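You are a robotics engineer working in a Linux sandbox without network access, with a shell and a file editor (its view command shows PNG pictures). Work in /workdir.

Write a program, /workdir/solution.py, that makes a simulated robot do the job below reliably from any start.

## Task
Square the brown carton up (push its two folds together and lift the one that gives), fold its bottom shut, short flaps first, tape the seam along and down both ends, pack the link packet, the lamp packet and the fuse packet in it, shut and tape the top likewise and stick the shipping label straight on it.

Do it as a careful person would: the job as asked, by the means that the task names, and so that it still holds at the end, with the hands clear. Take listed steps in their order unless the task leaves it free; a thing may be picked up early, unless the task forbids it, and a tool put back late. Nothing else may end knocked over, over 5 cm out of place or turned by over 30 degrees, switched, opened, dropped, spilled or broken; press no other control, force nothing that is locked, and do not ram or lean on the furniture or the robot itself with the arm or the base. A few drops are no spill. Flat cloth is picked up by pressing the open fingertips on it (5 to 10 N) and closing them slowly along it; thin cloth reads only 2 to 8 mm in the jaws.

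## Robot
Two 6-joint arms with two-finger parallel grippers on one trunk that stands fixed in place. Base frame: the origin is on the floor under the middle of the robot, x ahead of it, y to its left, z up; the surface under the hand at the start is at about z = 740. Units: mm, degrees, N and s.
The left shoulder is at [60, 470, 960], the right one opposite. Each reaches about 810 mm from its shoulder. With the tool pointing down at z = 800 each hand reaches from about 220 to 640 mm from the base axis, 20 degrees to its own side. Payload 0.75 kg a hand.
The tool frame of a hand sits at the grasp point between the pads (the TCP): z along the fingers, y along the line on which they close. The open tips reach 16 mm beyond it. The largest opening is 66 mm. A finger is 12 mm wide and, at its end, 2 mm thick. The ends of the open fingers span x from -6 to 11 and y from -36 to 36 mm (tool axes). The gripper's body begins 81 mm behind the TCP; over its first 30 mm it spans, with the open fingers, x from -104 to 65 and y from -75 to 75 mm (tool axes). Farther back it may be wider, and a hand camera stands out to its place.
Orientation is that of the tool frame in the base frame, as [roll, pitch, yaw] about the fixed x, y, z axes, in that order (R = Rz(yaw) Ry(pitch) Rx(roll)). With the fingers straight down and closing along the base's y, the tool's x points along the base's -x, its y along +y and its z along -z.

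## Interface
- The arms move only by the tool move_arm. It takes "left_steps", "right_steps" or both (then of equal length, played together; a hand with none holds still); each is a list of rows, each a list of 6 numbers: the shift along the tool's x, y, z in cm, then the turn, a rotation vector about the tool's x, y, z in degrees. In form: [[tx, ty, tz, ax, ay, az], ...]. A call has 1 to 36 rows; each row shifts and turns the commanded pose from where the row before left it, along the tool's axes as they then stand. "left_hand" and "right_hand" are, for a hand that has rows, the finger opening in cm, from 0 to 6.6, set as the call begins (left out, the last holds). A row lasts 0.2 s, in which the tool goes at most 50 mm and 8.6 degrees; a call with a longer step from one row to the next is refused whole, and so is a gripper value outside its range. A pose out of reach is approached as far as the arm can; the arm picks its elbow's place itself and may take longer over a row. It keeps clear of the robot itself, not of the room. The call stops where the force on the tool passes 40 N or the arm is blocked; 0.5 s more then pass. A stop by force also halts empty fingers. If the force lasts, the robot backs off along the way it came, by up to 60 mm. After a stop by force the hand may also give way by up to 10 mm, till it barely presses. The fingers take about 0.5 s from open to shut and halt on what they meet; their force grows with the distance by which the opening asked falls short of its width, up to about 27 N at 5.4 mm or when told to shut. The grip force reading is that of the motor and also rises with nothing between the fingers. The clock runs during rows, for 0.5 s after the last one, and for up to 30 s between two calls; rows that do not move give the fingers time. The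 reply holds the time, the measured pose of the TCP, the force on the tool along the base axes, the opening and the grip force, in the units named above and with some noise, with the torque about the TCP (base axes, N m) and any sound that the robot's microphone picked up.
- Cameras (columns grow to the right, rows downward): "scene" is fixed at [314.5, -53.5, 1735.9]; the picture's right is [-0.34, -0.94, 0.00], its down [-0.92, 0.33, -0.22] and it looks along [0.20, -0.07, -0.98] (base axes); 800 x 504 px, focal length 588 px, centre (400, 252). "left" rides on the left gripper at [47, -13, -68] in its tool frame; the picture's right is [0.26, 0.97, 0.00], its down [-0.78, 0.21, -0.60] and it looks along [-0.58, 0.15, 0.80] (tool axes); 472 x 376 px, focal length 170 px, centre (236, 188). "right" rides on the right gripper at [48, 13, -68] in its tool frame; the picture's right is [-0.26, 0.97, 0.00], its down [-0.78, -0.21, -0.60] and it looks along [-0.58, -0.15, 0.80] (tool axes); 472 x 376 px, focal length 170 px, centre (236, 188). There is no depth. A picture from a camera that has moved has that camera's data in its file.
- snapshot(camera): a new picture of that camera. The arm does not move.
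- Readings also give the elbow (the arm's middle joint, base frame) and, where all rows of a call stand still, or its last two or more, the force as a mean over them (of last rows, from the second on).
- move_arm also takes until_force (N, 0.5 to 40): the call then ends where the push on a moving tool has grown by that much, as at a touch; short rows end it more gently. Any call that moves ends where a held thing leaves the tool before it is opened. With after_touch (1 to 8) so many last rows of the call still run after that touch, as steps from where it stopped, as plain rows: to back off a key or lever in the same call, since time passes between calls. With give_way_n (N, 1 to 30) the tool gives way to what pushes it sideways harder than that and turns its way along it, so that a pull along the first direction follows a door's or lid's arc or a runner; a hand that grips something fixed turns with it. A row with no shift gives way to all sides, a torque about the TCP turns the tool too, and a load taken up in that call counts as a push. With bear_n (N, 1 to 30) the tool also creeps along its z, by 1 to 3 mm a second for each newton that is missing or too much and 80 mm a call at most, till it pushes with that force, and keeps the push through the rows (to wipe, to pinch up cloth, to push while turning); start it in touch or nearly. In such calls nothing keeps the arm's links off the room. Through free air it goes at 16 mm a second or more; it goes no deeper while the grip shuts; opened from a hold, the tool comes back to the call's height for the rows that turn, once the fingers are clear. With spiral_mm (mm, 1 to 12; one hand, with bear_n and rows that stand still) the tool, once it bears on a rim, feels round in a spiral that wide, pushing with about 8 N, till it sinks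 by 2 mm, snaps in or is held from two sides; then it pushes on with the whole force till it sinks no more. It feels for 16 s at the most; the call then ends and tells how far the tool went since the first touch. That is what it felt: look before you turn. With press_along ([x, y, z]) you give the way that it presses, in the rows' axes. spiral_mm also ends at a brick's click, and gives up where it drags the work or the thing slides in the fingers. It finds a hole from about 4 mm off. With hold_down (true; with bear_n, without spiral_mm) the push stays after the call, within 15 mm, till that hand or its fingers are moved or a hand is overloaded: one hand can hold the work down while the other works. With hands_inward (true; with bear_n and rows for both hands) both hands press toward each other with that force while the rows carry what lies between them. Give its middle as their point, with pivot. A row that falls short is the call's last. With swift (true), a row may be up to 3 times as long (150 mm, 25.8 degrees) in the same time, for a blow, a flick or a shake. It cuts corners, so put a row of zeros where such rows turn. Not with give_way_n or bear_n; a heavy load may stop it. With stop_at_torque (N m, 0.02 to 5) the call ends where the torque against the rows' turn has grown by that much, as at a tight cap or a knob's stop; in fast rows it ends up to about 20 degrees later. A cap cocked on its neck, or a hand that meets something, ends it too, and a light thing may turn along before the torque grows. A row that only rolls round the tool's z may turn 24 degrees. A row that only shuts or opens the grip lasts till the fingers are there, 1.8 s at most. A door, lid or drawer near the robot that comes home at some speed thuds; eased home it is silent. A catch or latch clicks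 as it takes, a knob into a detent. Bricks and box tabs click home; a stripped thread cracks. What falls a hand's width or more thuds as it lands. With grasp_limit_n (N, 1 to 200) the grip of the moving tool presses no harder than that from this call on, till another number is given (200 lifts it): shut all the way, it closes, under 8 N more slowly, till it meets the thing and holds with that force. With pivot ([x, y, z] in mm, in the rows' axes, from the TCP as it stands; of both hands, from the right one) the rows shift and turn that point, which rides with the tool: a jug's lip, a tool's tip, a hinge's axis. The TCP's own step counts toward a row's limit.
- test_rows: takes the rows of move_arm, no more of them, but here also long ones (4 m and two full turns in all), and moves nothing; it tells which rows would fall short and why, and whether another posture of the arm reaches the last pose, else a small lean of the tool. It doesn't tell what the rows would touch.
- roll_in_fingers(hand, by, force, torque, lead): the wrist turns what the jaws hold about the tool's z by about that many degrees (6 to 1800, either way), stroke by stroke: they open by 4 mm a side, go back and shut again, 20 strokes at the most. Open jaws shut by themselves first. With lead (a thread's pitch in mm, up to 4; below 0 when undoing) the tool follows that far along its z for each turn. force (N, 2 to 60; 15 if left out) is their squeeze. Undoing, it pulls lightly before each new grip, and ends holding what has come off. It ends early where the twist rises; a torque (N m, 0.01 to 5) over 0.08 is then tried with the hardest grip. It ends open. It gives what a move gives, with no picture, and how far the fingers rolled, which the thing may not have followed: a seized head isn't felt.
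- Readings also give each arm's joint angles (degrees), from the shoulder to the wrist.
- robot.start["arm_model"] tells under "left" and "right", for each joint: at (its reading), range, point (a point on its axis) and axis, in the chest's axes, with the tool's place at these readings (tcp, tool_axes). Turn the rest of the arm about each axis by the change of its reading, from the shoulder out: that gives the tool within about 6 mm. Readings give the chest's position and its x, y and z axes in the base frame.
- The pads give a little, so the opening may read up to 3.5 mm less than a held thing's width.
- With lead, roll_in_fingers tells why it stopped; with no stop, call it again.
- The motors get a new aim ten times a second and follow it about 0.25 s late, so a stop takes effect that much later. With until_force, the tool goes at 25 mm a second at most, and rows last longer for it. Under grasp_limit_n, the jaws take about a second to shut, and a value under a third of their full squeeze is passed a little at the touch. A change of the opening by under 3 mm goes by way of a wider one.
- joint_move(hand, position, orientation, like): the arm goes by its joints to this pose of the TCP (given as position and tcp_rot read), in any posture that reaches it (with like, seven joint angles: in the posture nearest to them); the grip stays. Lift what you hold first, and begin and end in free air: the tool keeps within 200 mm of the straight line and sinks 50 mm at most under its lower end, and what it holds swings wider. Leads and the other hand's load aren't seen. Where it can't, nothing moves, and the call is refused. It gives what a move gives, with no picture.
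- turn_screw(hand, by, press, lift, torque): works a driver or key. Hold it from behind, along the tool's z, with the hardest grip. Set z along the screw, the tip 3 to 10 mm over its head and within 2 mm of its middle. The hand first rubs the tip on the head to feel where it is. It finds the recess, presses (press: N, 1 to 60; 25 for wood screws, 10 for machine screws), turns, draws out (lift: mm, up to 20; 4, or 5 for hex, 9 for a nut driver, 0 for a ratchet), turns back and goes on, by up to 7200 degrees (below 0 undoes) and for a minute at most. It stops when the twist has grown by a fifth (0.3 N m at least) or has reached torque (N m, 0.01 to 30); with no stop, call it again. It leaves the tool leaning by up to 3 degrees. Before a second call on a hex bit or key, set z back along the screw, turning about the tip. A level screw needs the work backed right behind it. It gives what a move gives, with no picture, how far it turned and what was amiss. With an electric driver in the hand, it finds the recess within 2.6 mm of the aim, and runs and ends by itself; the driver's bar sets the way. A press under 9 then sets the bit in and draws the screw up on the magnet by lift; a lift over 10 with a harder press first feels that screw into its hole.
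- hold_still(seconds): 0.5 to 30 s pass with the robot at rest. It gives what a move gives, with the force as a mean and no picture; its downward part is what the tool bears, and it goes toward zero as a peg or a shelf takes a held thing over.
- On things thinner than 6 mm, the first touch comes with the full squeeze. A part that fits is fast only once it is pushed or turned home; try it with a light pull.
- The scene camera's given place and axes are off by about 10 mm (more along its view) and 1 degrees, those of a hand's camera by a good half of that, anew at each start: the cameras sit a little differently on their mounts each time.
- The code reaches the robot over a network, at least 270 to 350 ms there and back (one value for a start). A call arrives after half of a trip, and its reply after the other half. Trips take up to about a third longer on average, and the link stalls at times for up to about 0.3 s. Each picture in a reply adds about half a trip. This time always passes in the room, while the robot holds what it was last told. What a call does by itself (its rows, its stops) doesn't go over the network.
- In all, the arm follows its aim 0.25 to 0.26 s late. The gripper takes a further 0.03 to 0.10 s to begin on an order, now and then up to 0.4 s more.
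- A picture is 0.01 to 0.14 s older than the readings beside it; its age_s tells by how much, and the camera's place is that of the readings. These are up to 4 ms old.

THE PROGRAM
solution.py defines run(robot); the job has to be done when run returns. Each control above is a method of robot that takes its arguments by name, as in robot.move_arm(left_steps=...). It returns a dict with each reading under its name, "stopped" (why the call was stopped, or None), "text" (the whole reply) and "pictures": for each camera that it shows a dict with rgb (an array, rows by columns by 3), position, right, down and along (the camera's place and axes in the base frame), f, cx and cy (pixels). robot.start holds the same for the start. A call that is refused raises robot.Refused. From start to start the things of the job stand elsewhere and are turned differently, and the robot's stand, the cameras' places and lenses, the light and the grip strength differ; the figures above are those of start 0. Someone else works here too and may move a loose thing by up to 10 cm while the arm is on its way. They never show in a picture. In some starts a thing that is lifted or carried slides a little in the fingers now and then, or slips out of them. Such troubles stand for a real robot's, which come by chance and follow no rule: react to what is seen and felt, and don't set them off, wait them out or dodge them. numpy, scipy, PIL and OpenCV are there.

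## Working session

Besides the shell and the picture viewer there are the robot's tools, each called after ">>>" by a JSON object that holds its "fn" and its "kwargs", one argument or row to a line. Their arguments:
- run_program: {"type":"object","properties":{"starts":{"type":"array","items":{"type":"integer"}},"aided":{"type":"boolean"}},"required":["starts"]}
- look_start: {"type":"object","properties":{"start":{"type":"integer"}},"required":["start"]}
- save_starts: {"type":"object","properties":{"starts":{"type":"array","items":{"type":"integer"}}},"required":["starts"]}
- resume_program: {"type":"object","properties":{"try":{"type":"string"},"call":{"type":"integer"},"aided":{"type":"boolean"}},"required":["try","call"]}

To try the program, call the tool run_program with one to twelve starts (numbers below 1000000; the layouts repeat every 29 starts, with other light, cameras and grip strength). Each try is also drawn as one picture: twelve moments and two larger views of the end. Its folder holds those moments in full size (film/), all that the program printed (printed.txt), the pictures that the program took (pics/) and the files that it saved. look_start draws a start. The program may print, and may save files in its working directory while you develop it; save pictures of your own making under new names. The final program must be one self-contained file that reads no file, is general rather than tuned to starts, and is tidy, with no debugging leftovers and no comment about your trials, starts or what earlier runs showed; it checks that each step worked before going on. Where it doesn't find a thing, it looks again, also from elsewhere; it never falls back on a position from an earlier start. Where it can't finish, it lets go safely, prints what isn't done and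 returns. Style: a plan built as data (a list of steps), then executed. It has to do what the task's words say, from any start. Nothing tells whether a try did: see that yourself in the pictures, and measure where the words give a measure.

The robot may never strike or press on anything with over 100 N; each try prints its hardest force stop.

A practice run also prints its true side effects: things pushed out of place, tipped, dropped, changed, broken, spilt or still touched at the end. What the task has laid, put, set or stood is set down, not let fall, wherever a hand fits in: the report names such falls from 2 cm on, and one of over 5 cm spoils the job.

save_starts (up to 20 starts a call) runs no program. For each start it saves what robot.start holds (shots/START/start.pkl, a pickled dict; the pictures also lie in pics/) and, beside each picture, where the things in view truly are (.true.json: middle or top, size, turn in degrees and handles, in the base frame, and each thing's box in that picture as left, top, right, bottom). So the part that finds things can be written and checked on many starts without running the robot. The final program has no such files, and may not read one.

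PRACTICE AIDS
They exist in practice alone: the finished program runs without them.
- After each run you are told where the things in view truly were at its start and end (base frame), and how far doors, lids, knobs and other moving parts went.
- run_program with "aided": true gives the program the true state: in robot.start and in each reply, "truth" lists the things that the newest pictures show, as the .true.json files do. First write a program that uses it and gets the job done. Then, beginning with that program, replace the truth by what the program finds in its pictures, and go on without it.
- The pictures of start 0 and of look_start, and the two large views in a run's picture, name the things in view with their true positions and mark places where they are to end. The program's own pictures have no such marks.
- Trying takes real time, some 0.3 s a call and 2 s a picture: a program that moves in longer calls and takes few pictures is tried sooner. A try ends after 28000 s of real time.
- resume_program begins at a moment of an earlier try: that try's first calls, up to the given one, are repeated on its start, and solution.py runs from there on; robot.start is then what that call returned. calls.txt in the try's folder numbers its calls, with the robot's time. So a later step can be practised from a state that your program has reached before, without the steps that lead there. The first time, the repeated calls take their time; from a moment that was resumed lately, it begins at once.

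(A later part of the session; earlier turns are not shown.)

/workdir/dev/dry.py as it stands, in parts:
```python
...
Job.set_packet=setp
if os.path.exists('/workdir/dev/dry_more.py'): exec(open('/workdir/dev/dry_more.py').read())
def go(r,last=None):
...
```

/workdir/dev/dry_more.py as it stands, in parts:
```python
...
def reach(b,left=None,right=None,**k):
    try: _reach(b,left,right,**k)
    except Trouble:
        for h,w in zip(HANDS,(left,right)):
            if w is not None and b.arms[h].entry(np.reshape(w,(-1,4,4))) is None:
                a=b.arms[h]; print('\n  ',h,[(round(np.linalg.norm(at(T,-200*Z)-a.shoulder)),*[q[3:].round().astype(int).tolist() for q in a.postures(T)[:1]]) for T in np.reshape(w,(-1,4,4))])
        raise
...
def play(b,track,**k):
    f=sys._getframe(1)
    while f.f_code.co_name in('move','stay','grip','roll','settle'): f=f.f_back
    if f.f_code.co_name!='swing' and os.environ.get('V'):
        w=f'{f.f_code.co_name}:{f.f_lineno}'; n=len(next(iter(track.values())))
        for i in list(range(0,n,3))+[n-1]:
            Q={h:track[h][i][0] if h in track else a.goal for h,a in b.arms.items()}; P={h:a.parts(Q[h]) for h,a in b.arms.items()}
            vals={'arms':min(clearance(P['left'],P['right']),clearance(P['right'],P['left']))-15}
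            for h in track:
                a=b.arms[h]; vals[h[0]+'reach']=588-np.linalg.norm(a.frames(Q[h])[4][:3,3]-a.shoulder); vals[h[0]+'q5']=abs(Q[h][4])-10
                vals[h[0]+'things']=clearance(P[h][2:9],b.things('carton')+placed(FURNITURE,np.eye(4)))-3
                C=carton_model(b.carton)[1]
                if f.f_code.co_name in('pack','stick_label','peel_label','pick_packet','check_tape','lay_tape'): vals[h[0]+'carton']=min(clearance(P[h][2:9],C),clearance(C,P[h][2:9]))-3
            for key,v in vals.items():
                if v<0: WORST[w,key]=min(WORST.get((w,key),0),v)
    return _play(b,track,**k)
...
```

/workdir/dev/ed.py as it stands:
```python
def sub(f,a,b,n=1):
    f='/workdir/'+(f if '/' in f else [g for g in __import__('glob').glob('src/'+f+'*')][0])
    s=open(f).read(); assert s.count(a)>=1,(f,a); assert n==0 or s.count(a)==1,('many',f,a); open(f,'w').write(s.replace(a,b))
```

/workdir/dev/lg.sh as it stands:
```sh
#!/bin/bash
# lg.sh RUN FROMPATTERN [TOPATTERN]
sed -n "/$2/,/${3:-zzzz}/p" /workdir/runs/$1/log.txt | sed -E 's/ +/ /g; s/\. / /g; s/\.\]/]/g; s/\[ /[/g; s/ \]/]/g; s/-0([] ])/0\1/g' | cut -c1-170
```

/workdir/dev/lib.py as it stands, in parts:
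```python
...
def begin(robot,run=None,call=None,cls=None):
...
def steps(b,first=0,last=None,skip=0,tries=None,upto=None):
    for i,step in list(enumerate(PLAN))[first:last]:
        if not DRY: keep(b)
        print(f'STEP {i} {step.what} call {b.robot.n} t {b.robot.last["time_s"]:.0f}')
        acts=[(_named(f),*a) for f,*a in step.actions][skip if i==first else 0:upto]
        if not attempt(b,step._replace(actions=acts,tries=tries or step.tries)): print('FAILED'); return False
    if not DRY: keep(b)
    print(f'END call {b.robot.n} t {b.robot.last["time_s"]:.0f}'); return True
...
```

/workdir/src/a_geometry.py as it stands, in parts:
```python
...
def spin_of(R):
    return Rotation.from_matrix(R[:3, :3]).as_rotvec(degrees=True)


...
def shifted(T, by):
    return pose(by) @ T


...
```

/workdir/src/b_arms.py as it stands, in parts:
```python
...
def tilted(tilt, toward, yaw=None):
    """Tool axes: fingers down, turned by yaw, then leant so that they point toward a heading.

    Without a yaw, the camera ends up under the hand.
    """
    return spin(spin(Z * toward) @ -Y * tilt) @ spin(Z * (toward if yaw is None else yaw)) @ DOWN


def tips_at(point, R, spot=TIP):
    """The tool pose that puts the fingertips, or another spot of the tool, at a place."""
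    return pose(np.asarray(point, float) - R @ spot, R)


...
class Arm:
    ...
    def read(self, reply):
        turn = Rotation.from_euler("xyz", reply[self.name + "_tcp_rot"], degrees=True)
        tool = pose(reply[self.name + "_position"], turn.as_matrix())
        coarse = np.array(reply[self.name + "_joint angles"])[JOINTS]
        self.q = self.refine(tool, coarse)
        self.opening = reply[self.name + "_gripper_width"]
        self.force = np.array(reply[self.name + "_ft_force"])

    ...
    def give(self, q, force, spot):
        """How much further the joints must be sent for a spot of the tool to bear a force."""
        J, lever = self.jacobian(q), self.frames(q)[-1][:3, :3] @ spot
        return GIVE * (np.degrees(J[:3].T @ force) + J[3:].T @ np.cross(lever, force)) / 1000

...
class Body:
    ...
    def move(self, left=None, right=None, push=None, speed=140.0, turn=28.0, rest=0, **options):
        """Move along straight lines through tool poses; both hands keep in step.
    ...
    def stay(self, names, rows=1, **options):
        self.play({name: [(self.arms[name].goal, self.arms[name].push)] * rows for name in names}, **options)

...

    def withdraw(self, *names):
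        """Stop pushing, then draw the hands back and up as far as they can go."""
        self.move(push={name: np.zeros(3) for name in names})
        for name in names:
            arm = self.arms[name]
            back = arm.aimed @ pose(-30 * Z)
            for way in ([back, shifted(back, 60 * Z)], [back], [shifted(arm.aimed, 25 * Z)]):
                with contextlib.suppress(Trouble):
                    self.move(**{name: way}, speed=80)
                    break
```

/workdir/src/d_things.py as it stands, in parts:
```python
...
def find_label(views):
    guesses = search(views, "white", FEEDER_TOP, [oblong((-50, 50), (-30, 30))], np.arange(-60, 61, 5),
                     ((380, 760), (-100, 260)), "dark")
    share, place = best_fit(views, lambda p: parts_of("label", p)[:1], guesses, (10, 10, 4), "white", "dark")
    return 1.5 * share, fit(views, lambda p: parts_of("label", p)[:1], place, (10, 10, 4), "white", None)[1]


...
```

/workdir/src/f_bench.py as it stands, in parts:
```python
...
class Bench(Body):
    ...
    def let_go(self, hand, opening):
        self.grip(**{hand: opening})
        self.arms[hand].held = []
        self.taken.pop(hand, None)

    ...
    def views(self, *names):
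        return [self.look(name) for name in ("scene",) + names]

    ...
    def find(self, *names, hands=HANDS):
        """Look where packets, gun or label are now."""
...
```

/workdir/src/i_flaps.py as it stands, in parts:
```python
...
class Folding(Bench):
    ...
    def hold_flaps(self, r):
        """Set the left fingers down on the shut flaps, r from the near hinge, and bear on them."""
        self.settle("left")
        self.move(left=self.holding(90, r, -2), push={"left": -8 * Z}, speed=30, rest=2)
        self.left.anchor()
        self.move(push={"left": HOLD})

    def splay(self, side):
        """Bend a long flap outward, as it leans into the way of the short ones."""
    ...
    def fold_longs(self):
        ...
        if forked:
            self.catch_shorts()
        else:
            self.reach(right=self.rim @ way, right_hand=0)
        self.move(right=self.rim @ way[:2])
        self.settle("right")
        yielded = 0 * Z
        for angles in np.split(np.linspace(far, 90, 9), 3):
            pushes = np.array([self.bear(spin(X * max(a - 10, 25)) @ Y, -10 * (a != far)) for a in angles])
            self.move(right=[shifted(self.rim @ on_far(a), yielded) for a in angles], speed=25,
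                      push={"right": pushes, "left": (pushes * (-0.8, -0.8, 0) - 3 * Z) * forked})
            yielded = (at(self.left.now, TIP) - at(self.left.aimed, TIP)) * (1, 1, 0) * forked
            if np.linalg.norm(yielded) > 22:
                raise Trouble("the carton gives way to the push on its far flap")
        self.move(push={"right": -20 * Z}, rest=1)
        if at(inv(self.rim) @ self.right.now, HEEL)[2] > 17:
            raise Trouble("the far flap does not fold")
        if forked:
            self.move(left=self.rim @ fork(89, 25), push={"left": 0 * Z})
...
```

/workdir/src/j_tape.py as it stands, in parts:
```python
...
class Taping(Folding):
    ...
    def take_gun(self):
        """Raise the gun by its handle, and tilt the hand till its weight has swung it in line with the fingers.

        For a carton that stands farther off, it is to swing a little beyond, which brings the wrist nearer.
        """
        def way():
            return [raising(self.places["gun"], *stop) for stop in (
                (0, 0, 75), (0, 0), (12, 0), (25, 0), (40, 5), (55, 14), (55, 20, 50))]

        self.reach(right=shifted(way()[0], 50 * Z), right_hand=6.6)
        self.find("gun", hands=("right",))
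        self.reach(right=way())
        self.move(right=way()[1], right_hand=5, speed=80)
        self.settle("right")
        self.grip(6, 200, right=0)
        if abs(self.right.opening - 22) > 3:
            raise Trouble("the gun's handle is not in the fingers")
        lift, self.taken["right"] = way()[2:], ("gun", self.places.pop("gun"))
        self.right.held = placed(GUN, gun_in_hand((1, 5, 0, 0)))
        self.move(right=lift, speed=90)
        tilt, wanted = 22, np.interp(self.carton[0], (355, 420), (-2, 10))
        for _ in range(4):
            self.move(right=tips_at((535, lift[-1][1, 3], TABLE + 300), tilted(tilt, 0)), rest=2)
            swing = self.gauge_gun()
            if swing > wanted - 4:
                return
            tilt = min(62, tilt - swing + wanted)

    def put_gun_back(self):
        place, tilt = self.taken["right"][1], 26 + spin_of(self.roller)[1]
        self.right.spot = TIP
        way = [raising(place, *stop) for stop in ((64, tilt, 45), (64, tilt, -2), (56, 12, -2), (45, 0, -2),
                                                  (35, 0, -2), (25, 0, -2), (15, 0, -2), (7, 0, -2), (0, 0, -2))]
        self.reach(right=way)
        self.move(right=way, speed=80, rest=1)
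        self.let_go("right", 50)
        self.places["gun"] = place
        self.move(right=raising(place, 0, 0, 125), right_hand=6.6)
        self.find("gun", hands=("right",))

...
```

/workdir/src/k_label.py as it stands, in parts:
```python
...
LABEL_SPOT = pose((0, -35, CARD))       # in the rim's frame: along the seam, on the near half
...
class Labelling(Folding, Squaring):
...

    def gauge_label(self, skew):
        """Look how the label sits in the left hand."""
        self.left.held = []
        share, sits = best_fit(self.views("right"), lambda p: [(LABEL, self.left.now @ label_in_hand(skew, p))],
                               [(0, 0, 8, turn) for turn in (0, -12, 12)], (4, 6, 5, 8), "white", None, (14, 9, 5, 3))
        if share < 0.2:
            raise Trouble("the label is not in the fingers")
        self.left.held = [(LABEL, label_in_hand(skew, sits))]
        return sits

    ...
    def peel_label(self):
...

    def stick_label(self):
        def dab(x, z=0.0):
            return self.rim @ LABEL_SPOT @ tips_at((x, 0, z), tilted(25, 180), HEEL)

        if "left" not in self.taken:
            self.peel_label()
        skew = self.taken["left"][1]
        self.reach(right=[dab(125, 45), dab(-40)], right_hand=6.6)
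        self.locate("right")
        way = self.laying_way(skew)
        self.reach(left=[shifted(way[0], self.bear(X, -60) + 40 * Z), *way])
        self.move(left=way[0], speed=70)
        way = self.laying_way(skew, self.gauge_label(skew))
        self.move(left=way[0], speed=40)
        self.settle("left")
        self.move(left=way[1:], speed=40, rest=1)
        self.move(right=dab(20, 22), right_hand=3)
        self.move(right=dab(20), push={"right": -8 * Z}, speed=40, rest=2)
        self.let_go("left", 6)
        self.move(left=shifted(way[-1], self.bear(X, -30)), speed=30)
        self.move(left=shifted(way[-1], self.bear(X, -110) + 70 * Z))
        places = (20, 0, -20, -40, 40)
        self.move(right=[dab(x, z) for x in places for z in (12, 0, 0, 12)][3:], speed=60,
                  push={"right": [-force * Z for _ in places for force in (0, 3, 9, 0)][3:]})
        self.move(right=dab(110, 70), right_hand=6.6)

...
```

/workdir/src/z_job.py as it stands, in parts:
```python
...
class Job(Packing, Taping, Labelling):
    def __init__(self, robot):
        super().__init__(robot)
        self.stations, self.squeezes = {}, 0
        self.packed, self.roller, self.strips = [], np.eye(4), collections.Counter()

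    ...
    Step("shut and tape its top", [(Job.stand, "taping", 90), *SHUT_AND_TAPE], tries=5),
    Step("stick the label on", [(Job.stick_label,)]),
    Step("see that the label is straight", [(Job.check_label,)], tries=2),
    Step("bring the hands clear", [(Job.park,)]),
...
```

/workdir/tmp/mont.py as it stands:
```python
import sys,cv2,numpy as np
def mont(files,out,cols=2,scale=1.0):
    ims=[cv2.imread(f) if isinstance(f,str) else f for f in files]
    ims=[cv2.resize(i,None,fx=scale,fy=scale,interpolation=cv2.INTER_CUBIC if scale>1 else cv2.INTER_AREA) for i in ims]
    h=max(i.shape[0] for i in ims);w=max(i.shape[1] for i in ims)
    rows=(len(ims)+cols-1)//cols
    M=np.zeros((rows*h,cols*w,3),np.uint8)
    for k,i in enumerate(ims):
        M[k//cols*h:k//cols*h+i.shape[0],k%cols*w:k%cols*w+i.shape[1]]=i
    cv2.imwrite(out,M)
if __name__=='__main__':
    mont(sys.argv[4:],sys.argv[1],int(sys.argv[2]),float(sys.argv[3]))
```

>>> {"fn": "resume_program", "kwargs": {
  "try": "055_start1",
  "call": 170,
  "aided": true
}}

```text
start 1: the program ran to its end; ended at 391 s after 58 calls; force stops 0; side effects: ks carton back bottom is still touched; ks carton front bottom is still touched; picture: runs/057_start1/film.png
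truly, at the start (base frame, mm): brown carton middle [376.0, -131.0, 742.0], turned -86.0 degrees; link packet middle [467.0, 31.0, 757.0], turned 99.0 degrees; brown carton inside top [334.0, -134.0, 813.0], turned -86.0 degrees; lamp packet middle [474.0, 145.0, 759.0], turned 129.0 degrees; fuse packet middle [298.0, 165.0, 755.0], turned 112.0 degrees; shipping label middle [573.0, 90.0, 815.0], turned -90.0 degrees; brown carton left bottom flap middle [294.0, -107.0, 748.0], turned to 0.0 degrees (shut 90.0, open 0.0); brown carton left wall middle [373.0, -101.0, 748.0], turned to 2.0 degrees (shut 90.0, open 0.0); brown carton front bottom flap middle [292.0, -137.0, 742.0], turned to 0.0 degrees (shut 90.0, open 0.0); brown carton left top flap middle [453.0, -95.0, 748.0], turned to 0.0 degrees (shut 90.0, open 0.0); brown carton back bottom flap middle [302.0, -276.0, 751.0], turned to 0.0 degrees (shut 90.0, open 0.0); brown carton front top flap middle [459.0, -125.0, 742.0], turned to 0.0 degrees (shut 90.0, open 0.0); brown carton back wall middle [386.0, -270.0, 751.0], turned to 178.0 degrees (shut 90.0, open 0.0); label feeder middle [606.0, 90.0, 777.0], turned -90.0 degrees; brown carton back top flap middle [469.0, -264.0, 751.0], turned to 0.0 degrees (shut 90.0, open 0.0)
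truly, at the end (base frame, mm): brown carton middle [288.0, -172.0, 859.0], turned -92.0 degrees; link packet middle [267.0, 276.0, 757.0], turned -180.0 degrees; brown carton inside top [360.0, -175.0, 901.0], turned -92.0 degrees; lamp packet middle [347.0, 276.0, 759.0], turned 180.0 degrees; fuse packet middle [428.0, 276.0, 755.0], turned 180.0 degrees; shipping label middle [573.0, 90.0, 815.0], turned -90.0 degrees; brown carton left bottom flap middle [361.0, -112.0, 903.0], turned to 90.0 degrees (shut 90.0, open 0.0); brown carton front bottom flap middle [324.0, -174.0, 907.0], turned to 90.3 degrees (shut 90.0, open 0.0); brown carton back bottom flap middle [396.0, -183.0, 907.0], turned to 89.5 degrees (shut 90.0, open 0.0); brown carton left wall middle [364.0, -76.0, 859.0], turned to 87.2 degrees (shut 90.0, open 0.0); brown carton back wall middle [431.0, -184.0, 859.0], turned to 92.8 degrees (shut 90.0, open 0.0); brown carton right bottom flap middle [359.0, -244.0, 903.0], turned to 90.0 degrees (shut 90.0, open 0.0); brown carton right wall middle [356.0, -280.0, 859.0], turned to 87.2 degrees (shut 90.0, open 0.0); brown carton left top flap middle [364.0, -76.0, 779.0], turned to 0.0 degrees (shut 90.0, open 0.0); brown carton front top flap middle [288.0, -172.0, 775.0], turned to -0.9 degrees (shut 90.0, open 0.0); brown carton right top flap middle [356.0, -280.0, 779.0], turned to 0.0 degrees (shut 90.0, open 0.0)
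truly, parts that move: brown carton left bottom flap turns from 90 (shut) to 0 (open) degrees: 0 at the start, 0 to 90 on the way, 90 at the end; brown carton left wall turns from 90 (shut) to 0 (open) degrees: 2 at the start, 2 to 89.9 on the way, 87.2 at the end; brown carton front bottom flap turns from 90 (shut) to 0 (open) degrees: 0 at the start, 0 to 90.3 on the way, 90.3 at the end; brown carton left top flap turns from 90 (shut) to 0 (open) degrees: 0 at the start, 0 to 0 on the way, 0 at the end; brown carton back bottom flap turns from 90 (shut) to 0 (open) degrees: 0 at the start, 0 to 90.3 on the way, 89.5 at the end; brown carton front top flap turns from 90 (shut) to 0 (open) degrees: 0 at the start, -1.7 to 0 on the way, -0.9 at the end; brown carton back wall turns from 90 (shut) to 0 (open) degrees: 178 at the start, 90.1 to 178 on the way, 92.8 at the end; brown carton back top flap turns from 90 (shut) to 0 (open) degrees: 0 at the start, -1 to 1.2 on the way, 0.7 at the end
```

```bash
cd /workdir; dev/lg.sh 057_start1 tt | cut -d' ' -f2- | sed -n '6,26p'
```

```text
[353.7 -180.6 -91.1 -91.2 89.8] [35 85 0 85] l [288 -117 914] e[2 0 4] F[-4 6 2] r [385 -223 1004] e[1 1 0] F[0 0 -5]
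[353.9 -180.6 -91 -91.2 89.8] [35 85 0 85] l [288 -117 914] e[2 0 4] F[-3 5 1] r [446 -182 972] e[2 -1 3] F[1 0 3]
[355.9 -181.5 -92.2 -90 89.9] [37 85 27 85] l [290 -116 911] e[4 0 1] F[-8 3 1] r [406 -181 963] e[-4 2 -2] F[14 2 3]
[356.1 -181.4 -92.6 -89.9 89.9] [38 88 59 88] l [291 -116 911] e[5 1 1] F[3 -9 3] r [382 -180 943] e[-6 3 -2] F[10 4 2]
[357.1 -181 -92.7 -90.1 89.6] [38 90 90 90] l [292 -115 911] e[6 2 0] F[0 0 1] r [373 -179 912] e[-6 4 -1] F[5 1 5]
[357 -181 -92.6 -90.2 89.5] [38 90 90 90] l [292 -115 911] e[6 2 0] F[1 -1 0] r [373 -179 912] e[-6 4 -2] F[-3 1 16]
[357.4 -181 -92.5 -90.1 89.5] [24 90 90 90] l [291 -115 911] e[6 1 1] F[7 -7 -2] r [373 -179 912] e[-6 4 -2] F[-1 2 17]
[357.5 -181.1 -92.5 -90.2 89.5] [20 90 90 90] l [282 -117 914] e[5 0 -1] F[5 -6 -2] r [373 -179 912] e[-6 4 -2] F[-1 2 16]
[356.9 -178 -92.7 -90.1 87.2] [17 90 90 90] l [283 -59 927] e[2 -1 -1] F[5 -8 -2] r [373 -179 912] e[-6 4 -1] F[-2 2 16]
loc fold_near:151 [358 -174 -92 -90 88] 0.79 err [1.1 3.7 0.9 0.2 1.2] fl [17 90 90 90] [18 85]
[357.4 -177.9 -92.6 -90.2 87.2] [17 90 90 90] l [293 -143 966] e[2 1 1] F[0 5 1] r [373 -179 912] e[-6 4 -2] F[-1 2 15]
[359.2 -179 -92.8 -90 87.2] [87 90 90 90] l [342 -147 915] e[-2 -2 1] F[1 -3 5] r [375 -180 912] e[-4 3 -2] F[-1 2 14]
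[359.6 -179 -92.9 -90 87.2] [70 90 90 90] l [365 -150 936] e[-6 -3 5] F[-3 12 1] r [375 -180 912] e[-4 3 -2] F[0 2 14]
[359.2 -179 -92.8 -90 87.2] [90 90 90 90] l [371 -146 914] e[0 1 2] F[-1 2 11] r [375 -180 912] e[-4 3 -2] F[0 2 15]
[358.6 -179 -92.9 -90.1 87.2] [90 90 90 90] l [370 -146 913] e[-1 0 -1] F[4 -7 17] r [375 -180 912] e[-4 3 -2] F[-1 1 16]
[358.2 -179 -92.9 -90 87.2] [90 90 90 90] l [370 -146 913] e[-1 0 -1] F[1 -3 15] r [379 -180 915] e[0 3 2] F[1 0 -2]
[359.9 -178.1 -92.2 -90 87.2] [90 90 90 90] l [370 -145 913] e[-1 0 -1] F[1 -2 16] r [353 -324 998] e[-1 0 0] F[6 2 0]
loc fold_near:163 [363 -176 -92 -90 88] 0.92 err [3.3 2.2 0.6 0 0.7] fl [90 90 90 90] [90 90]
```

```bash
cd /workdir; cat > tmp/e1.py <<'E'
import sys; sys.path.insert(0,'dev')
from ed import sub
sub('i','-10 * (a != far))','-9 * (a != far))')
sub('i','(-0.8, -0.8, 0)','(-0.75, -0.75, 0)')
sub('i','''        self.move(push={"left": HOLD})
''','''        self.move(push={"left": HOLD})
        self.make_up("left")
''')
sub('b','''    def withdraw(self, *names):''','''    def make_up(self, name):
        """Trim the command of a hand that bears down by what its force reading lacks."""
        arm = self.arms[name]
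        arm.trim = arm.trim + arm.give(arm.goal, Z * np.clip((arm.push + arm.force)[2], -8, 8), arm.spot)
        self.stay([name])

    def withdraw(self, *names):''')
# gun home
sub('j','''        lift, self.taken["right"] = way()[2:], ("gun", self.places.pop("gun"))
''','''        lift, self.taken["right"] = way()[2:], ("gun", self.places.pop("gun"))
        self.homes.setdefault(*self.taken["right"])
''')
sub('j','''        place, tilt = self.taken["right"][1], 26 + spin_of(self.roller)[1]
''','''        """Lay the gun down head first where it was found, also if it has slipped out of the hand meanwhile."""
        place, tilt = self.homes["gun"] - 5 * X, 26 + spin_of(self.roller)[1]
''')
sub('j','''        self.places["gun"] = place
''','''        self.places["gun"] = self.homes.pop("gun")
''')
sub('j','''        self.reach(right=shifted(way()[0], 50 * Z), right_hand=6.6)
''','''        if "gun" not in self.places:
            self.find("gun", hands=("right",))
        self.reach(right=shifted(way()[0], 50 * Z), right_hand=6.6)
''')
sub('z','self.stations, self.squeezes = {}, 0','self.stations, self.homes, self.squeezes, self.labelled = {}, {}, 0, False')
# label
s=open('src/k_label.py').read()
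a=s.index('    def stick_label(self):'); b=s.index('        skew = self.taken["left"][1]')
s=s[:a]+'''    def lay_label(self):
        if self.labelled:
            return
        if "left" in self.taken and find_label(self.views())[0] > 0.3:
            self.let_go("left", 66)
        if "left" not in self.taken:
            self.peel_label()
'''+s[b:]
s=s.replace('dab(','self.dab(').replace('''    def gauge_label(''','''    def dab(self, x, z=0.0):
        """The right fingertips on or over the label."""
        return self.rim @ LABEL_SPOT @ tips_at((x, 0, z), tilted(25, 180), HEEL)

    def gauge_label(''').replace('''        self.let_go("left", 6)
''','''        self.labelled = True
        self.let_go("left", 6)
''').replace('''        places = (20, 0, -20, -40, 40)
        self.move(right=[self.dab(x, z) for x in places for z in (12, 0, 0, 12)][3:], speed=60,
                  push={"right": [-force * Z for _ in places for force in (0, 3, 9, 0)][3:]})
''','''        self.move(right=self.dab(20, 15), push={"right": 0 * Z})

    def press_label(self):
        places = (0, -20, -40, 40)
        way = [self.dab(x, z) for x in places for z in (12, 0, 0, 12)]
        self.reach(right=way, right_hand=3)
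        self.move(right=way, push={"right": [-force * Z for _ in places for force in (0, 3, 9, 0)]}, speed=60)
''')
open('src/k_label.py','w').write(s)
sub('z','''    Step("stick the label on", [(Job.stick_label,)]),
    Step("see that the label is straight", [(Job.check_label,)], tries=2),''','''    Step("lay the label on", [(Job.lay_label,)]),
    Step("press the label on and see that it is straight", [(Job.press_label,), (Job.check_label,)], tries=2),''')
sub('dev/dry_more.py',"'stick_label'","'lay_label'")
E
python tmp/e1.py; python dev/dry.py 20 0 7 2>&1 | sed -E 's/   (lamp|fuse|link) [lr] [0-9]+ \[[^]]*\]//g' | cut -c1-250; cat > solution.py <<'E'
import sys; sys.path.insert(0,'/workdir/dev')
from lib import *
def run(robot):
    b=begin(robot); steps(b,tries=3)
E
cat > dev/sum.sh <<'E'
#!/bin/bash
# sum.sh RUN : troubles of each start
for d in /workdir/runs/$1_start*; do echo "== ${d##*start} $(grep -E '^END|^FAILED' $d/log.txt)"; grep -E "^Trying|^  at|leant|thud|Error" $d/log.txt | sed -E "s/[]['\"]//g; s/Trying to [^:]*: /    /; s/a move was stopped: stopped in //; s/\(the readings.*//; s/; the commanded.*//" | cut -c1-130; done
E
chmod +x dev/sum.sh
```

```text
0 [298.5 274.6   0.1] ok 295 calls 766 s cpu 4 [[365.0, -160.0], [389.0, -160.0], [379.0, -178.0], [359.0, -5.0]]
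7 [292.2 272.3  -0.1] ok 289 calls 758 s cpu 4 [[365.0, -165.0], [385.0, -160.0], [372.0, -178.0], [355.0, -5.0], [372.0, -178.0]]
```

>>> {"fn": "run_program", "kwargs": {
  "starts": [29,3,4,34,7,10,11,12,15,16,17,18],
  "aided": true
}}

```text
start 29: the program ran to its end; ended at 1151 s after 637 calls; force stops 0; side effects: none; picture: runs/058_start29/film.png
truly, at the start (base frame, mm): link packet middle [359.0, 21.0, 757.0], turned 165.0 degrees; brown carton inside top [431.0, -181.0, 813.0], turned -73.0 degrees; lamp packet middle [522.0, 42.0, 759.0], turned -70.0 degrees; fuse packet middle [448.0, 192.0, 755.0], turned 75.0 degrees; shipping label middle [641.0, 92.0, 815.0], turned -82.0 degrees; brown carton left bottom flap middle [386.0, -163.0, 748.0], turned to 0.0 degrees (shut 90.0, open 0.0); brown carton front bottom flap middle [391.0, -193.0, 742.0], turned to 0.0 degrees (shut 90.0, open 0.0); brown carton back bottom flap middle [431.0, -327.0, 751.0], turned to 0.0 degrees (shut 90.0, open 0.0); brown carton left wall middle [462.0, -140.0, 748.0], turned to 2.0 degrees (shut 90.0, open 0.0); brown carton back wall middle [511.0, -303.0, 751.0], turned to 178.0 degrees (shut 90.0, open 0.0); brown carton left top flap middle [539.0, -117.0, 748.0], turned to 0.0 degrees (shut 90.0, open 0.0); brown carton front top flap middle [551.0, -144.0, 742.0], turned to 0.0 degrees (shut 90.0, open 0.0); brown carton back top flap middle [592.0, -278.0, 751.0], turned to 0.0 degrees (shut 90.0, open 0.0); red tape gun middle [531.0, -532.0, 769.0], turned -7.0 degrees
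truly, at the end (base frame, mm): brown carton middle [435.0, -179.0, 790.0], turned -93.0 degrees; shipping label middle [329.0, -174.0, 840.0], turned 177.0 degrees; red tape gun middle [534.0, -533.0, 769.0], turned -1.0 degrees; brown carton right wall middle [358.0, -279.0, 790.0], turned to 88.8 degrees (shut 90.0, open 0.0); brown carton right top flap middle [359.0, -243.0, 834.0], turned to 89.9 degrees (shut 90.0, open 0.0); brown carton back top flap middle [327.0, -177.0, 838.0], turned to 90.2 degrees (shut 90.0, open 0.0); brown carton front top flap middle [399.0, -177.0, 838.0], turned to 90.1 degrees (shut 90.0, open 0.0)
truly, parts that move: brown carton left bottom flap turns from 90 (shut) to 0 (open) degrees: 0 at the start, 0 to 113.1 on the way, 89.7 at the end; brown carton front bottom flap turns from 90 (shut) to 0 (open) degrees: 0 at the start, 0 to 90.3 on the way, 90 at the end; brown carton back bottom flap turns from 90 (shut) to 0 (open) degrees: 0 at the start, 0 to 90.3 on the way, 90 at the end; brown carton left wall turns from 90 (shut) to 0 (open) degrees: 2 at the start, 2 to 135 on the way, 88.8 at the end; brown carton back wall turns from 90 (shut) to 0 (open) degrees: 178 at the start, 45 to 178 on the way, 91.2 at the end; brown carton left top flap turns from 90 (shut) to 0 (open) degrees: 0 at the start, 0 to 107.2 on the way, 89.8 at the end; brown carton front top flap turns from 90 (shut) to 0 (open) degrees: 0 at the start, -1.4 to 90.3 on the way, 90.1 at the end; brown carton back top flap turns from 90 (shut) to 0 (open) degrees: 0 at the start, -1.1 to 90.4 on the way, 90.2 at the end

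start 3: the program ran to its end; ended at 498 s after 267 calls; force stops 0; side effects: none; picture: runs/058_start3/film.png
truly, at the start (base frame, mm): link packet middle [482.0, 71.0, 757.0], turned 67.0 degrees; brown carton inside top [514.0, -161.0, 813.0], turned -102.0 degrees; lamp packet middle [592.0, 225.0, 759.0], turned -55.0 degrees; fuse packet middle [441.0, 210.0, 755.0], turned 119.0 degrees; shipping label middle [609.0, 62.0, 815.0], turned -98.0 degrees; brown carton back bottom flap middle [444.0, -289.0, 751.0], turned to 0.0 degrees (shut 90.0, open 0.0); brown carton front bottom flap middle [473.0, -152.0, 742.0], turned to 0.0 degrees (shut 90.0, open 0.0); brown carton left bottom flap middle [483.0, -124.0, 748.0], turned to 0.0 degrees (shut 90.0, open 0.0); label feeder middle [641.0, 58.0, 777.0], turned -98.0 degrees; brown carton back wall middle [526.0, -307.0, 751.0], turned to 178.0 degrees (shut 90.0, open 0.0); brown carton left wall middle [561.0, -140.0, 748.0], turned to 2.0 degrees (shut 90.0, open 0.0)
truly, at the end (base frame, mm): link packet middle [519.0, 204.0, 757.0], turned 0.0 degrees; lamp packet middle [438.0, 202.0, 759.0], turned 0.0 degrees; fuse packet middle [366.0, 205.0, 755.0], turned 180.0 degrees; shipping label middle [609.0, 62.0, 815.0], turned -98.0 degrees; red tape gun middle [585.0, -550.0, 769.0], turned 15.0 degrees
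truly, parts that move: brown carton back bottom flap turns from 90 (shut) to 0 (open) degrees: 0 at the start, 0 to 0 on the way, 0 at the end; brown carton front bottom flap turns from 90 (shut) to 0 (open) degrees: 0 at the start, -3.8 to 35.8 on the way, 10.5 at the end; brown carton left bottom flap turns from 90 (shut) to 0 (open) degrees: 0 at the start, 0 to 113.8 on the way, 75.5 at the end; brown carton back wall turns from 90 (shut) to 0 (open) degrees: 178 at the start, 45 to 178 on the way, 90.4 at the end; brown carton left wall turns from 90 (shut) to 0 (open) degrees: 2 at the start, 2 to 135 on the way, 89.6 at the end; brown carton right bottom flap turns from 90 (shut) to 0 (open) degrees: -0 at the start, -0 to 113.5 on the way, 72.5 at the end; brown carton left top flap turns from 90 (shut) to 0 (open) degrees: 0 at the start, 0 to 0 on the way, 0 at the end; brown carton front top flap turns from 90 (shut) to 0 (open) degrees: 0 at the start, -2.3 to 0.5 on the way, -1.4 at the end

start 4: the program ran to its end; ended at 1552 s after 839 calls; force stops 1, the hardest at 48 N; side effects: none; picture: runs/058_start4/film.png
truly, at the start (base frame, mm): brown carton middle [398.0, -224.0, 742.0], turned -82.0 degrees; link packet middle [512.0, 19.0, 757.0], turned 142.0 degrees; brown carton inside top [356.0, -230.0, 813.0], turned -82.0 degrees; lamp packet middle [505.0, 176.0, 759.0], turned 14.0 degrees; fuse packet middle [389.0, 21.0, 755.0], turned -100.0 degrees; shipping label middle [630.0, 99.0, 815.0], turned -76.0 degrees; brown carton left bottom flap middle [315.0, -206.0, 748.0], turned to 0.0 degrees (shut 90.0, open 0.0); brown carton left wall middle [394.0, -194.0, 748.0], turned to 2.0 degrees (shut 90.0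, open 0.0); brown carton front bottom flap middle [315.0, -236.0, 742.0], turned to 0.0 degrees (shut 90.0, open 0.0); brown carton left top flap middle [473.0, -183.0, 748.0], turned to 0.0 degrees (shut 90.0, open 0.0); brown carton back bottom flap middle [335.0, -374.0, 751.0], turned to 0.0 degrees (shut 90.0, open 0.0); brown carton front top flap middle [481.0, -212.0, 742.0], turned to 0.0 degrees (shut 90.0, open 0.0); brown carton back wall middle [418.0, -363.0, 751.0], turned to 178.0 degrees (shut 90.0, open 0.0); brown carton back top flap middle [501.0, -351.0, 751.0], turned to 0.0 degrees (shut 90.0, open 0.0)
truly, at the end (base frame, mm): brown carton middle [410.0, -164.0, 790.0], turned -91.0 degrees; shipping label middle [630.0, 99.0, 815.0], turned -76.0 degrees; red tape gun middle [580.0, -548.0, 769.0], turned 15.0 degrees; brown carton right wall middle [337.0, -266.0, 790.0], turned to 88.4 degrees (shut 90.0, open 0.0); brown carton right top flap middle [337.0, -230.0, 834.0], turned to 90.0 degrees (shut 90.0, open 0.0); brown carton back top flap middle [302.0, -165.0, 838.0], turned to 90.3 degrees (shut 90.0, open 0.0); brown carton front top flap middle [375.0, -163.0, 838.0], turned to 89.8 degrees (shut 90.0, open 0.0)
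truly, parts that move: brown carton left bottom flap turns from 90 (shut) to 0 (open) degrees: 0 at the start, 0 to 110.7 on the way, 89.7 at the end; brown carton left wall turns from 90 (shut) to 0 (open) degrees: 2 at the start, 2 to 135 on the way, 88.4 at the end; brown carton front bottom flap turns from 90 (shut) to 0 (open) degrees: 0 at the start, 0 to 90.3 on the way, 90 at the end; brown carton left top flap turns from 90 (shut) to 0 (open) degrees: 0 at the start, 0 to 113.5 on the way, 90 at the end; brown carton back bottom flap turns from 90 (shut) to 0 (open) degrees: 0 at the start, 0 to 90.3 on the way, 90 at the end; brown carton front top flap turns from 90 (shut) to 0 (open) degrees: 0 at the start, -1.5 to 90.3 on the way, 89.8 at the end; brown carton back wall turns from 90 (shut) to 0 (open) degrees: 178 at the start, 45 to 178 on the way, 91.6 at the end; brown carton back top flap turns from 90 (shut) to 0 (open) degrees: 0 at the start, -1.6 to 90.4 on the way, 90.3 at the end

start 34: the program ran to its end; ended at 760 s after 397 calls; force stops 3, the hardest at 44 N; side effects: none; picture: runs/058_start34/film.png
truly, at the start (base frame, mm): brown carton middle [406.0, -207.0, 742.0], turned -58.0 degrees; link packet middle [562.0, -110.0, 757.0], turned 27.0 degrees; brown carton inside top [370.0, -229.0, 813.0], turned -58.0 degrees; lamp packet middle [302.0, 115.0, 759.0], turned -9.0 degrees; fuse packet middle [438.0, -8.0, 755.0], turned -60.0 degrees; shipping label middle [487.0, 144.0, 815.0], turned -93.0 degrees; brown carton left wall middle [390.0, -182.0, 748.0], turned to 2.0 degrees (shut 90.0, open 0.0); brown carton left bottom flap middle [322.0, -224.0, 748.0], turned to 0.0 degrees (shut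 90.0, open 0.0); brown carton front bottom flap middle [335.0, -251.0, 742.0], turned to 0.0 degrees (shut 90.0, open 0.0); brown carton back wall middle [479.0, -327.0, 751.0], turned to 178.0 degrees (shut 90.0, open 0.0); brown carton back bottom flap middle [408.0, -370.0, 751.0], turned to 0.0 degrees (shut 90.0, open 0.0); brown carton left top flap middle [458.0, -140.0, 748.0], turned to 0.0 degrees (shut 90.0, open 0.0); brown carton front top flap middle [477.0, -163.0, 742.0], turned to 0.0 degrees (shut 90.0, open 0.0); brown carton back top flap middle [551.0, -283.0, 751.0], turned to 0.0 degrees (shut 90.0, open 0.0); label feeder middle [520.0, 142.0, 777.0], turned -93.0 degrees; carton leaflet middle [734.0, -290.0, 873.0], turned -90.0 degrees
truly, at the end (base frame, mm): brown carton middle [396.0, -159.0, 742.0], turned -90.0 degrees; link packet middle [383.0, 226.0, 757.0], turned -180.0 degrees; brown carton inside top [354.0, -159.0, 813.0], turned -90.0 degrees; lamp packet middle [241.0, 228.0, 759.0], turned 0.0 degrees; fuse packet middle [313.0, 188.0, 755.0], turned 0.0 degrees; shipping label middle [486.0, 134.0, 815.0], turned -87.0 degrees; red tape gun middle [455.0, -566.0, 769.0], turned 14.0 degrees; brown carton right wall middle [396.0, -262.0, 814.0], turned to 88.9 degrees (shut 90.0, open 0.0); brown carton right top flap middle [476.0, -262.0, 813.0], turned to 0.0 degrees (shut 90.0, open 0.0); brown carton right bottom flap middle [352.0, -226.0, 814.0], turned to 89.9 degrees (shut 90.0, open 0.0); label feeder middle [519.0, 135.0, 777.0], turned -87.0 degrees; brown carton back wall middle [396.0, -161.0, 885.0], turned to 91.2 degrees (shut 90.0, open 0.0); brown carton back bottom flap middle [348.0, -161.0, 850.0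], turned to 89.8 degrees (shut 90.0, open 0.0); brown carton back top flap middle [480.0, -161.0, 885.0], turned to 0.4 degrees (shut 90.0, open 0.0)
truly, parts that move: brown carton left wall turns from 90 (shut) to 0 (open) degrees: 2 at the start, 2 to 135 on the way, 88.9 at the end; brown carton left bottom flap turns from 90 (shut) to 0 (open) degrees: 0 at the start, 0 to 112.4 on the way, 89.9 at the end; brown carton front bottom flap turns from 90 (shut) to 0 (open) degrees: 0 at the start, -0.2 to 90.3 on the way, 90.3 at the end; brown carton back wall turns from 90 (shut) to 0 (open) degrees: 178 at the start, 45 to 178 on the way, 91.2 at the end; brown carton back bottom flap turns from 90 (shut) to 0 (open) degrees: 0 at the start, 0 to 90.4 on the way, 89.8 at the end; brown carton left top flap turns from 90 (shut) to 0 (open) degrees: 0 at the start, 0 to 0 on the way, 0 at the end; brown carton front top flap turns from 90 (shut) to 0 (open) degrees: 0 at the start, -2.2 to 1.1 on the way, 0.6 at the end; brown carton back top flap turns from 90 (shut) to 0 (open) degrees: 0 at the start, -0.5 to 1.9 on the way, 0.4 at the end

start 7: the program crashed; ended at 461 s after 248 calls; force stops 0; side effects: ks carton front bottom is still touched; ks gun is still touched; picture: runs/058_start7/film.png
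truly, at the start (base frame, mm): link packet middle [372.0, 25.0, 757.0], turned 34.0 degrees; brown carton inside top [527.0, -158.0, 813.0], turned -137.0 degrees; lamp packet middle [537.0, 59.0, 759.0], turned -88.0 degrees; fuse packet middle [376.0, 155.0, 755.0], turned 71.0 degrees; shipping label middle [647.0, 72.0, 815.0], turned -61.0 degrees; brown carton back bottom flap middle [397.0, -224.0, 751.0], turned to 0.0 degrees (shut 90.0, open 0.0); brown carton right bottom flap middle [378.0, -248.0, 744.0], turned to -0.0 degrees (shut 90.0, open 0.0); brown carton back wall middle [455.0, -285.0, 751.0], turned to 178.0 degrees (shut 90.0, open 0.0); brown carton front bottom flap middle [499.0, -128.0, 742.0], turned to 0.0 degrees (shut 90.0, open 0.0); brown carton left bottom flap middle [523.0, -110.0, 748.0], turned to 0.0 degrees (shut 90.0, open 0.0); brown carton left wall middle [578.0, -168.0, 748.0], turned to 2.0 degrees (shut 90.0, open 0.0); brown carton back top flap middle [512.0, -346.0, 751.0], turned to 0.0 degrees (shut 90.0, open 0.0); brown carton front top flap middle [614.0, -250.0, 742.0], turned to 0.0 degrees (shut 90.0, open 0.0); label feeder middle [676.0, 88.0, 777.0], turned -61.0 degrees; brown carton left top flap middle [633.0, -226.0, 748.0], turned to 0.0 degrees (shut 90.0, open 0.0)
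truly, at the end (base frame, mm): brown carton middle [302.0, -176.0, 859.0], turned -94.0 degrees; link packet middle [476.0, 224.0, 757.0], turned 0.0 degrees; brown carton inside top [374.0, -181.0, 901.0], turned -94.0 degrees; lamp packet middle [555.0, 225.0, 759.0], turned 0.0 degrees; fuse packet middle [316.0, 223.0, 755.0], turned 0.0 degrees; shipping label middle [647.0, 72.0, 815.0], turned -61.0 degrees; brown carton front bottom flap middle [338.0, -178.0, 907.0], turned to 90.3 degrees (shut 90.0, open 0.0); brown carton left bottom flap middle [378.0, -116.0, 903.0], turned to 90.0 degrees (shut 90.0, open 0.0); brown carton back bottom flap middle [410.0, -186.0, 907.0], turned to 90.2 degrees (shut 90.0, open 0.0); brown carton left wall middle [381.0, -81.0, 859.0], turned to 88.5 degrees (shut 90.0, open 0.0); brown carton right bottom flap middle [370.0, -248.0, 903.0], turned to 90.0 degrees (shut 90.0, open 0.0); red tape gun middle [384.0, -120.0, 1070.0], turned 84.0 degrees; brown carton back wall middle [446.0, -189.0, 859.0], turned to 91.5 degrees (shut 90.0, open 0.0); brown carton front top flap middle [304.0, -176.0, 775.0], turned to 2.7 degrees (shut 90.0, open 0.0); brown carton right wall middle [368.0, -284.0, 859.0], turned to 88.5 degrees (shut 90.0, open 0.0)
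truly, parts that move: brown carton back bottom flap turns from 90 (shut) to 0 (open) degrees: 0 at the start, 0 to 90.3 on the way, 90.2 at the end; brown carton right bottom flap turns from 90 (shut) to 0 (open) degrees: -0 at the start, -0 to 122.4 on the way, 90 at the end; brown carton back wall turns from 90 (shut) to 0 (open) degrees: 178 at the start, 45 to 178 on the way, 91.5 at the end; brown carton front bottom flap turns from 90 (shut) to 0 (open) degrees: 0 at the start, -0.4 to 90.3 on the way, 90.3 at the end; brown carton left bottom flap turns from 90 (shut) to 0 (open) degrees: 0 at the start, 0 to 113 on the way, 90 at the end; brown carton left wall turns from 90 (shut) to 0 (open) degrees: 2 at the start, 2 to 135 on the way, 88.5 at the end; brown carton back top flap turns from 90 (shut) to 0 (open) degrees: 0 at the start, -0.9 to 1.7 on the way, 0 at the end; brown carton front top flap turns from 90 (shut) to 0 (open) degrees: 0 at the start, -1.9 to 2.7 on the way, 2.7 at the end
Traceback (most recent call last):
  File "solution.py", line 4, in run
    b=begin(robot); steps(b,tries=3)
                    ~~~~~^^^^^^^^^^^
  File "/workdir/dev/lib.py", line 186, in steps
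    if not attempt(b,step._replace(actions=acts,tries=tries or step.tries)): print('FAILED'); return False
           ~~~~~~~^^^^^^^^^^^^^^^^^^^^^^^^^^^^^^^^^^^^^^^^^^^^^^^^^^^^^^^^^
  File "/workdir/src/z_job.py", line 49, in attempt
    action(job, *arguments)
    ~~~~~~^^^^^^^^^^^^^^^^^
  File "/workdir/dev/lib.py", line 177, in g
    try: f(b,*a)
         ~^^^^^^
  File "/workdir/src/j_tape.py", line 148, in lay_tape
    self.locate(skew=0)
    ~~~~~~~~~~~^^^^^^^^
  File "/workdir/dev/lib.py", line 141, in g
    r=f(b,*a,**k)
  File "/workdir/src/f_bench.py", line 126, in locate
    if not self.seek(hands, judge):
           ~~~~~~~~~^^^^^^^^^^^^^^
  File "/workdir/src/f_bench.py", line 77, in seek
    if judge(self.views(*hands)):
       ~~~~~^^^^^^^^^^^^^^^^^^^^
  File "/workdir/src/f_bench.py", line 120, in judge
    share, state = best_fit(views, carton_shape, guesses, *how)
                   ~~~~~~~~^^^^^^^^^^^^^^^^^^^^^^^^^^^^^^^^^^^^
  File "/workdir/dev/lib.py", line 149, in best_fit
    r=_best(*a,**k); SH.append(round(float(r[0]),2)); return r
  File "/workdir/src/c_vision.py", line 168, in best_fit
    return max((fit(views, build, guess, *how) for guess in guesses), key=lambda found: found[0])
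ValueError: max() iterable argument is empty

start 10: the program ran to its end; ended at 1191 s after 685 calls; force stops 0; side effects: none; picture: runs/058_start10/film.png
truly, at the start (base frame, mm): link packet middle [381.0, 52.0, 757.0], turned 133.0 degrees; brown carton inside top [372.0, -157.0, 813.0], turned -113.0 degrees; lamp packet middle [527.0, 128.0, 759.0], turned -160.0 degrees; fuse packet middle [390.0, 245.0, 755.0], turned -112.0 degrees; shipping label middle [615.0, 95.0, 815.0], turned -97.0 degrees; brown carton back wall middle [355.0, -302.0, 751.0], turned to 178.0 degrees (shut 90.0, open 0.0); brown carton left wall middle [423.0, -146.0, 748.0], turned to 2.0 degrees (shut 90.0, open 0.0); brown carton front top flap middle [488.0, -207.0, 742.0], turned to 0.0 degrees (shut 90.0, open 0.0); brown carton left top flap middle [496.0, -178.0, 748.0], turned to 0.0 degrees (shut 90.0, open 0.0); brown carton back top flap middle [432.0, -335.0, 751.0], turned to 0.0 degrees (shut 90.0, open 0.0); brown carton front bottom flap middle [334.0, -140.0, 742.0], turned to 0.0 degrees (shut 90.0, open 0.0); brown carton left bottom flap middle [349.0, -114.0, 748.0], turned to 0.0 degrees (shut 90.0, open 0.0); brown carton back bottom flap middle [278.0, -269.0, 751.0], turned to 0.0 degrees (shut 90.0, open 0.0); red tape gun middle [492.0, -500.0, 769.0], turned 6.0 degrees; carton leaflet middle [779.0, -257.0, 873.0], turned -90.0 degrees; label feeder middle [647.0, 91.0, 777.0], turned -97.0 degrees
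truly, at the end (base frame, mm): brown carton middle [422.0, -177.0, 790.0], turned -91.0 degrees; shipping label middle [615.0, 95.0, 815.0], turned -97.0 degrees; red tape gun middle [496.0, -500.0, 769.0], turned 8.0 degrees; brown carton right wall middle [349.0, -279.0, 790.0], turned to 88.9 degrees (shut 90.0, open 0.0); brown carton right top flap middle [349.0, -243.0, 834.0], turned to 89.7 degrees (shut 90.0, open 0.0); brown carton back top flap middle [315.0, -178.0, 838.0], turned to 89.8 degrees (shut 90.0, open 0.0); brown carton front top flap middle [387.0, -176.0, 838.0], turned to 89.9 degrees (shut 90.0, open 0.0)
truly, parts that move: brown carton back wall turns from 90 (shut) to 0 (open) degrees: 178 at the start, 45 to 178 on the way, 91.1 at the end; brown carton left wall turns from 90 (shut) to 0 (open) degrees: 2 at the start, 2 to 135 on the way, 88.9 at the end; brown carton front top flap turns from 90 (shut) to 0 (open) degrees: 0 at the start, -1.3 to 90.3 on the way, 89.9 at the end; brown carton left top flap turns from 90 (shut) to 0 (open) degrees: 0 at the start, 0 to 112.5 on the way, 89.7 at the end; brown carton back top flap turns from 90 (shut) to 0 (open) degrees: 0 at the start, -0.8 to 90.3 on the way, 89.8 at the end; brown carton front bottom flap turns from 90 (shut) to 0 (open) degrees: 0 at the start, -0.1 to 90.3 on the way, 90 at the end; brown carton left bottom flap turns from 90 (shut) to 0 (open) degrees: 0 at the start, 0 to 116.6 on the way, 89.7 at the end; brown carton back bottom flap turns from 90 (shut) to 0 (open) degrees: 0 at the start, 0 to 90.3 on the way, 90 at the end

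start 11: the program crashed; ended at 538 s after 283 calls; force stops 0; side effects: ks carton front bottom is still touched; ks gun is still touched; picture: runs/058_start11/film.png
truly, at the start (base frame, mm): brown carton middle [542.0, -241.0, 742.0], turned -84.0 degrees; link packet middle [449.0, -50.0, 757.0], turned -179.0 degrees; brown carton inside top [500.0, -246.0, 813.0], turned -84.0 degrees; lamp packet middle [504.0, 99.0, 759.0], turned 174.0 degrees; fuse packet middle [393.0, 161.0, 755.0], turned 45.0 degrees; shipping label middle [640.0, 76.0, 815.0], turned -72.0 degrees; brown carton back bottom flap middle [474.0, -390.0, 751.0], turned to 0.0 degrees (shut 90.0, open 0.0); brown carton back wall middle [557.0, -380.0, 751.0], turned to 178.0 degrees (shut 90.0, open 0.0); brown carton front bottom flap middle [458.0, -251.0, 742.0], turned to 0.0 degrees (shut 90.0, open 0.0); brown carton left bottom flap middle [459.0, -220.0, 748.0], turned to 0.0 degrees (shut 90.0, open 0.0); brown carton left wall middle [538.0, -211.0, 748.0], turned to 2.0 degrees (shut 90.0, open 0.0); red tape gun middle [511.0, -556.0, 769.0], turned -3.0 degrees; brown carton back top flap middle [641.0, -371.0, 751.0], turned to 0.0 degrees (shut 90.0, open 0.0); brown carton front top flap middle [625.0, -232.0, 742.0], turned to 0.0 degrees (shut 90.0, open 0.0); brown carton left top flap middle [618.0, -202.0, 748.0], turned to 0.0 degrees (shut 90.0, open 0.0); label feeder middle [672.0, 87.0, 777.0], turned -72.0 degrees
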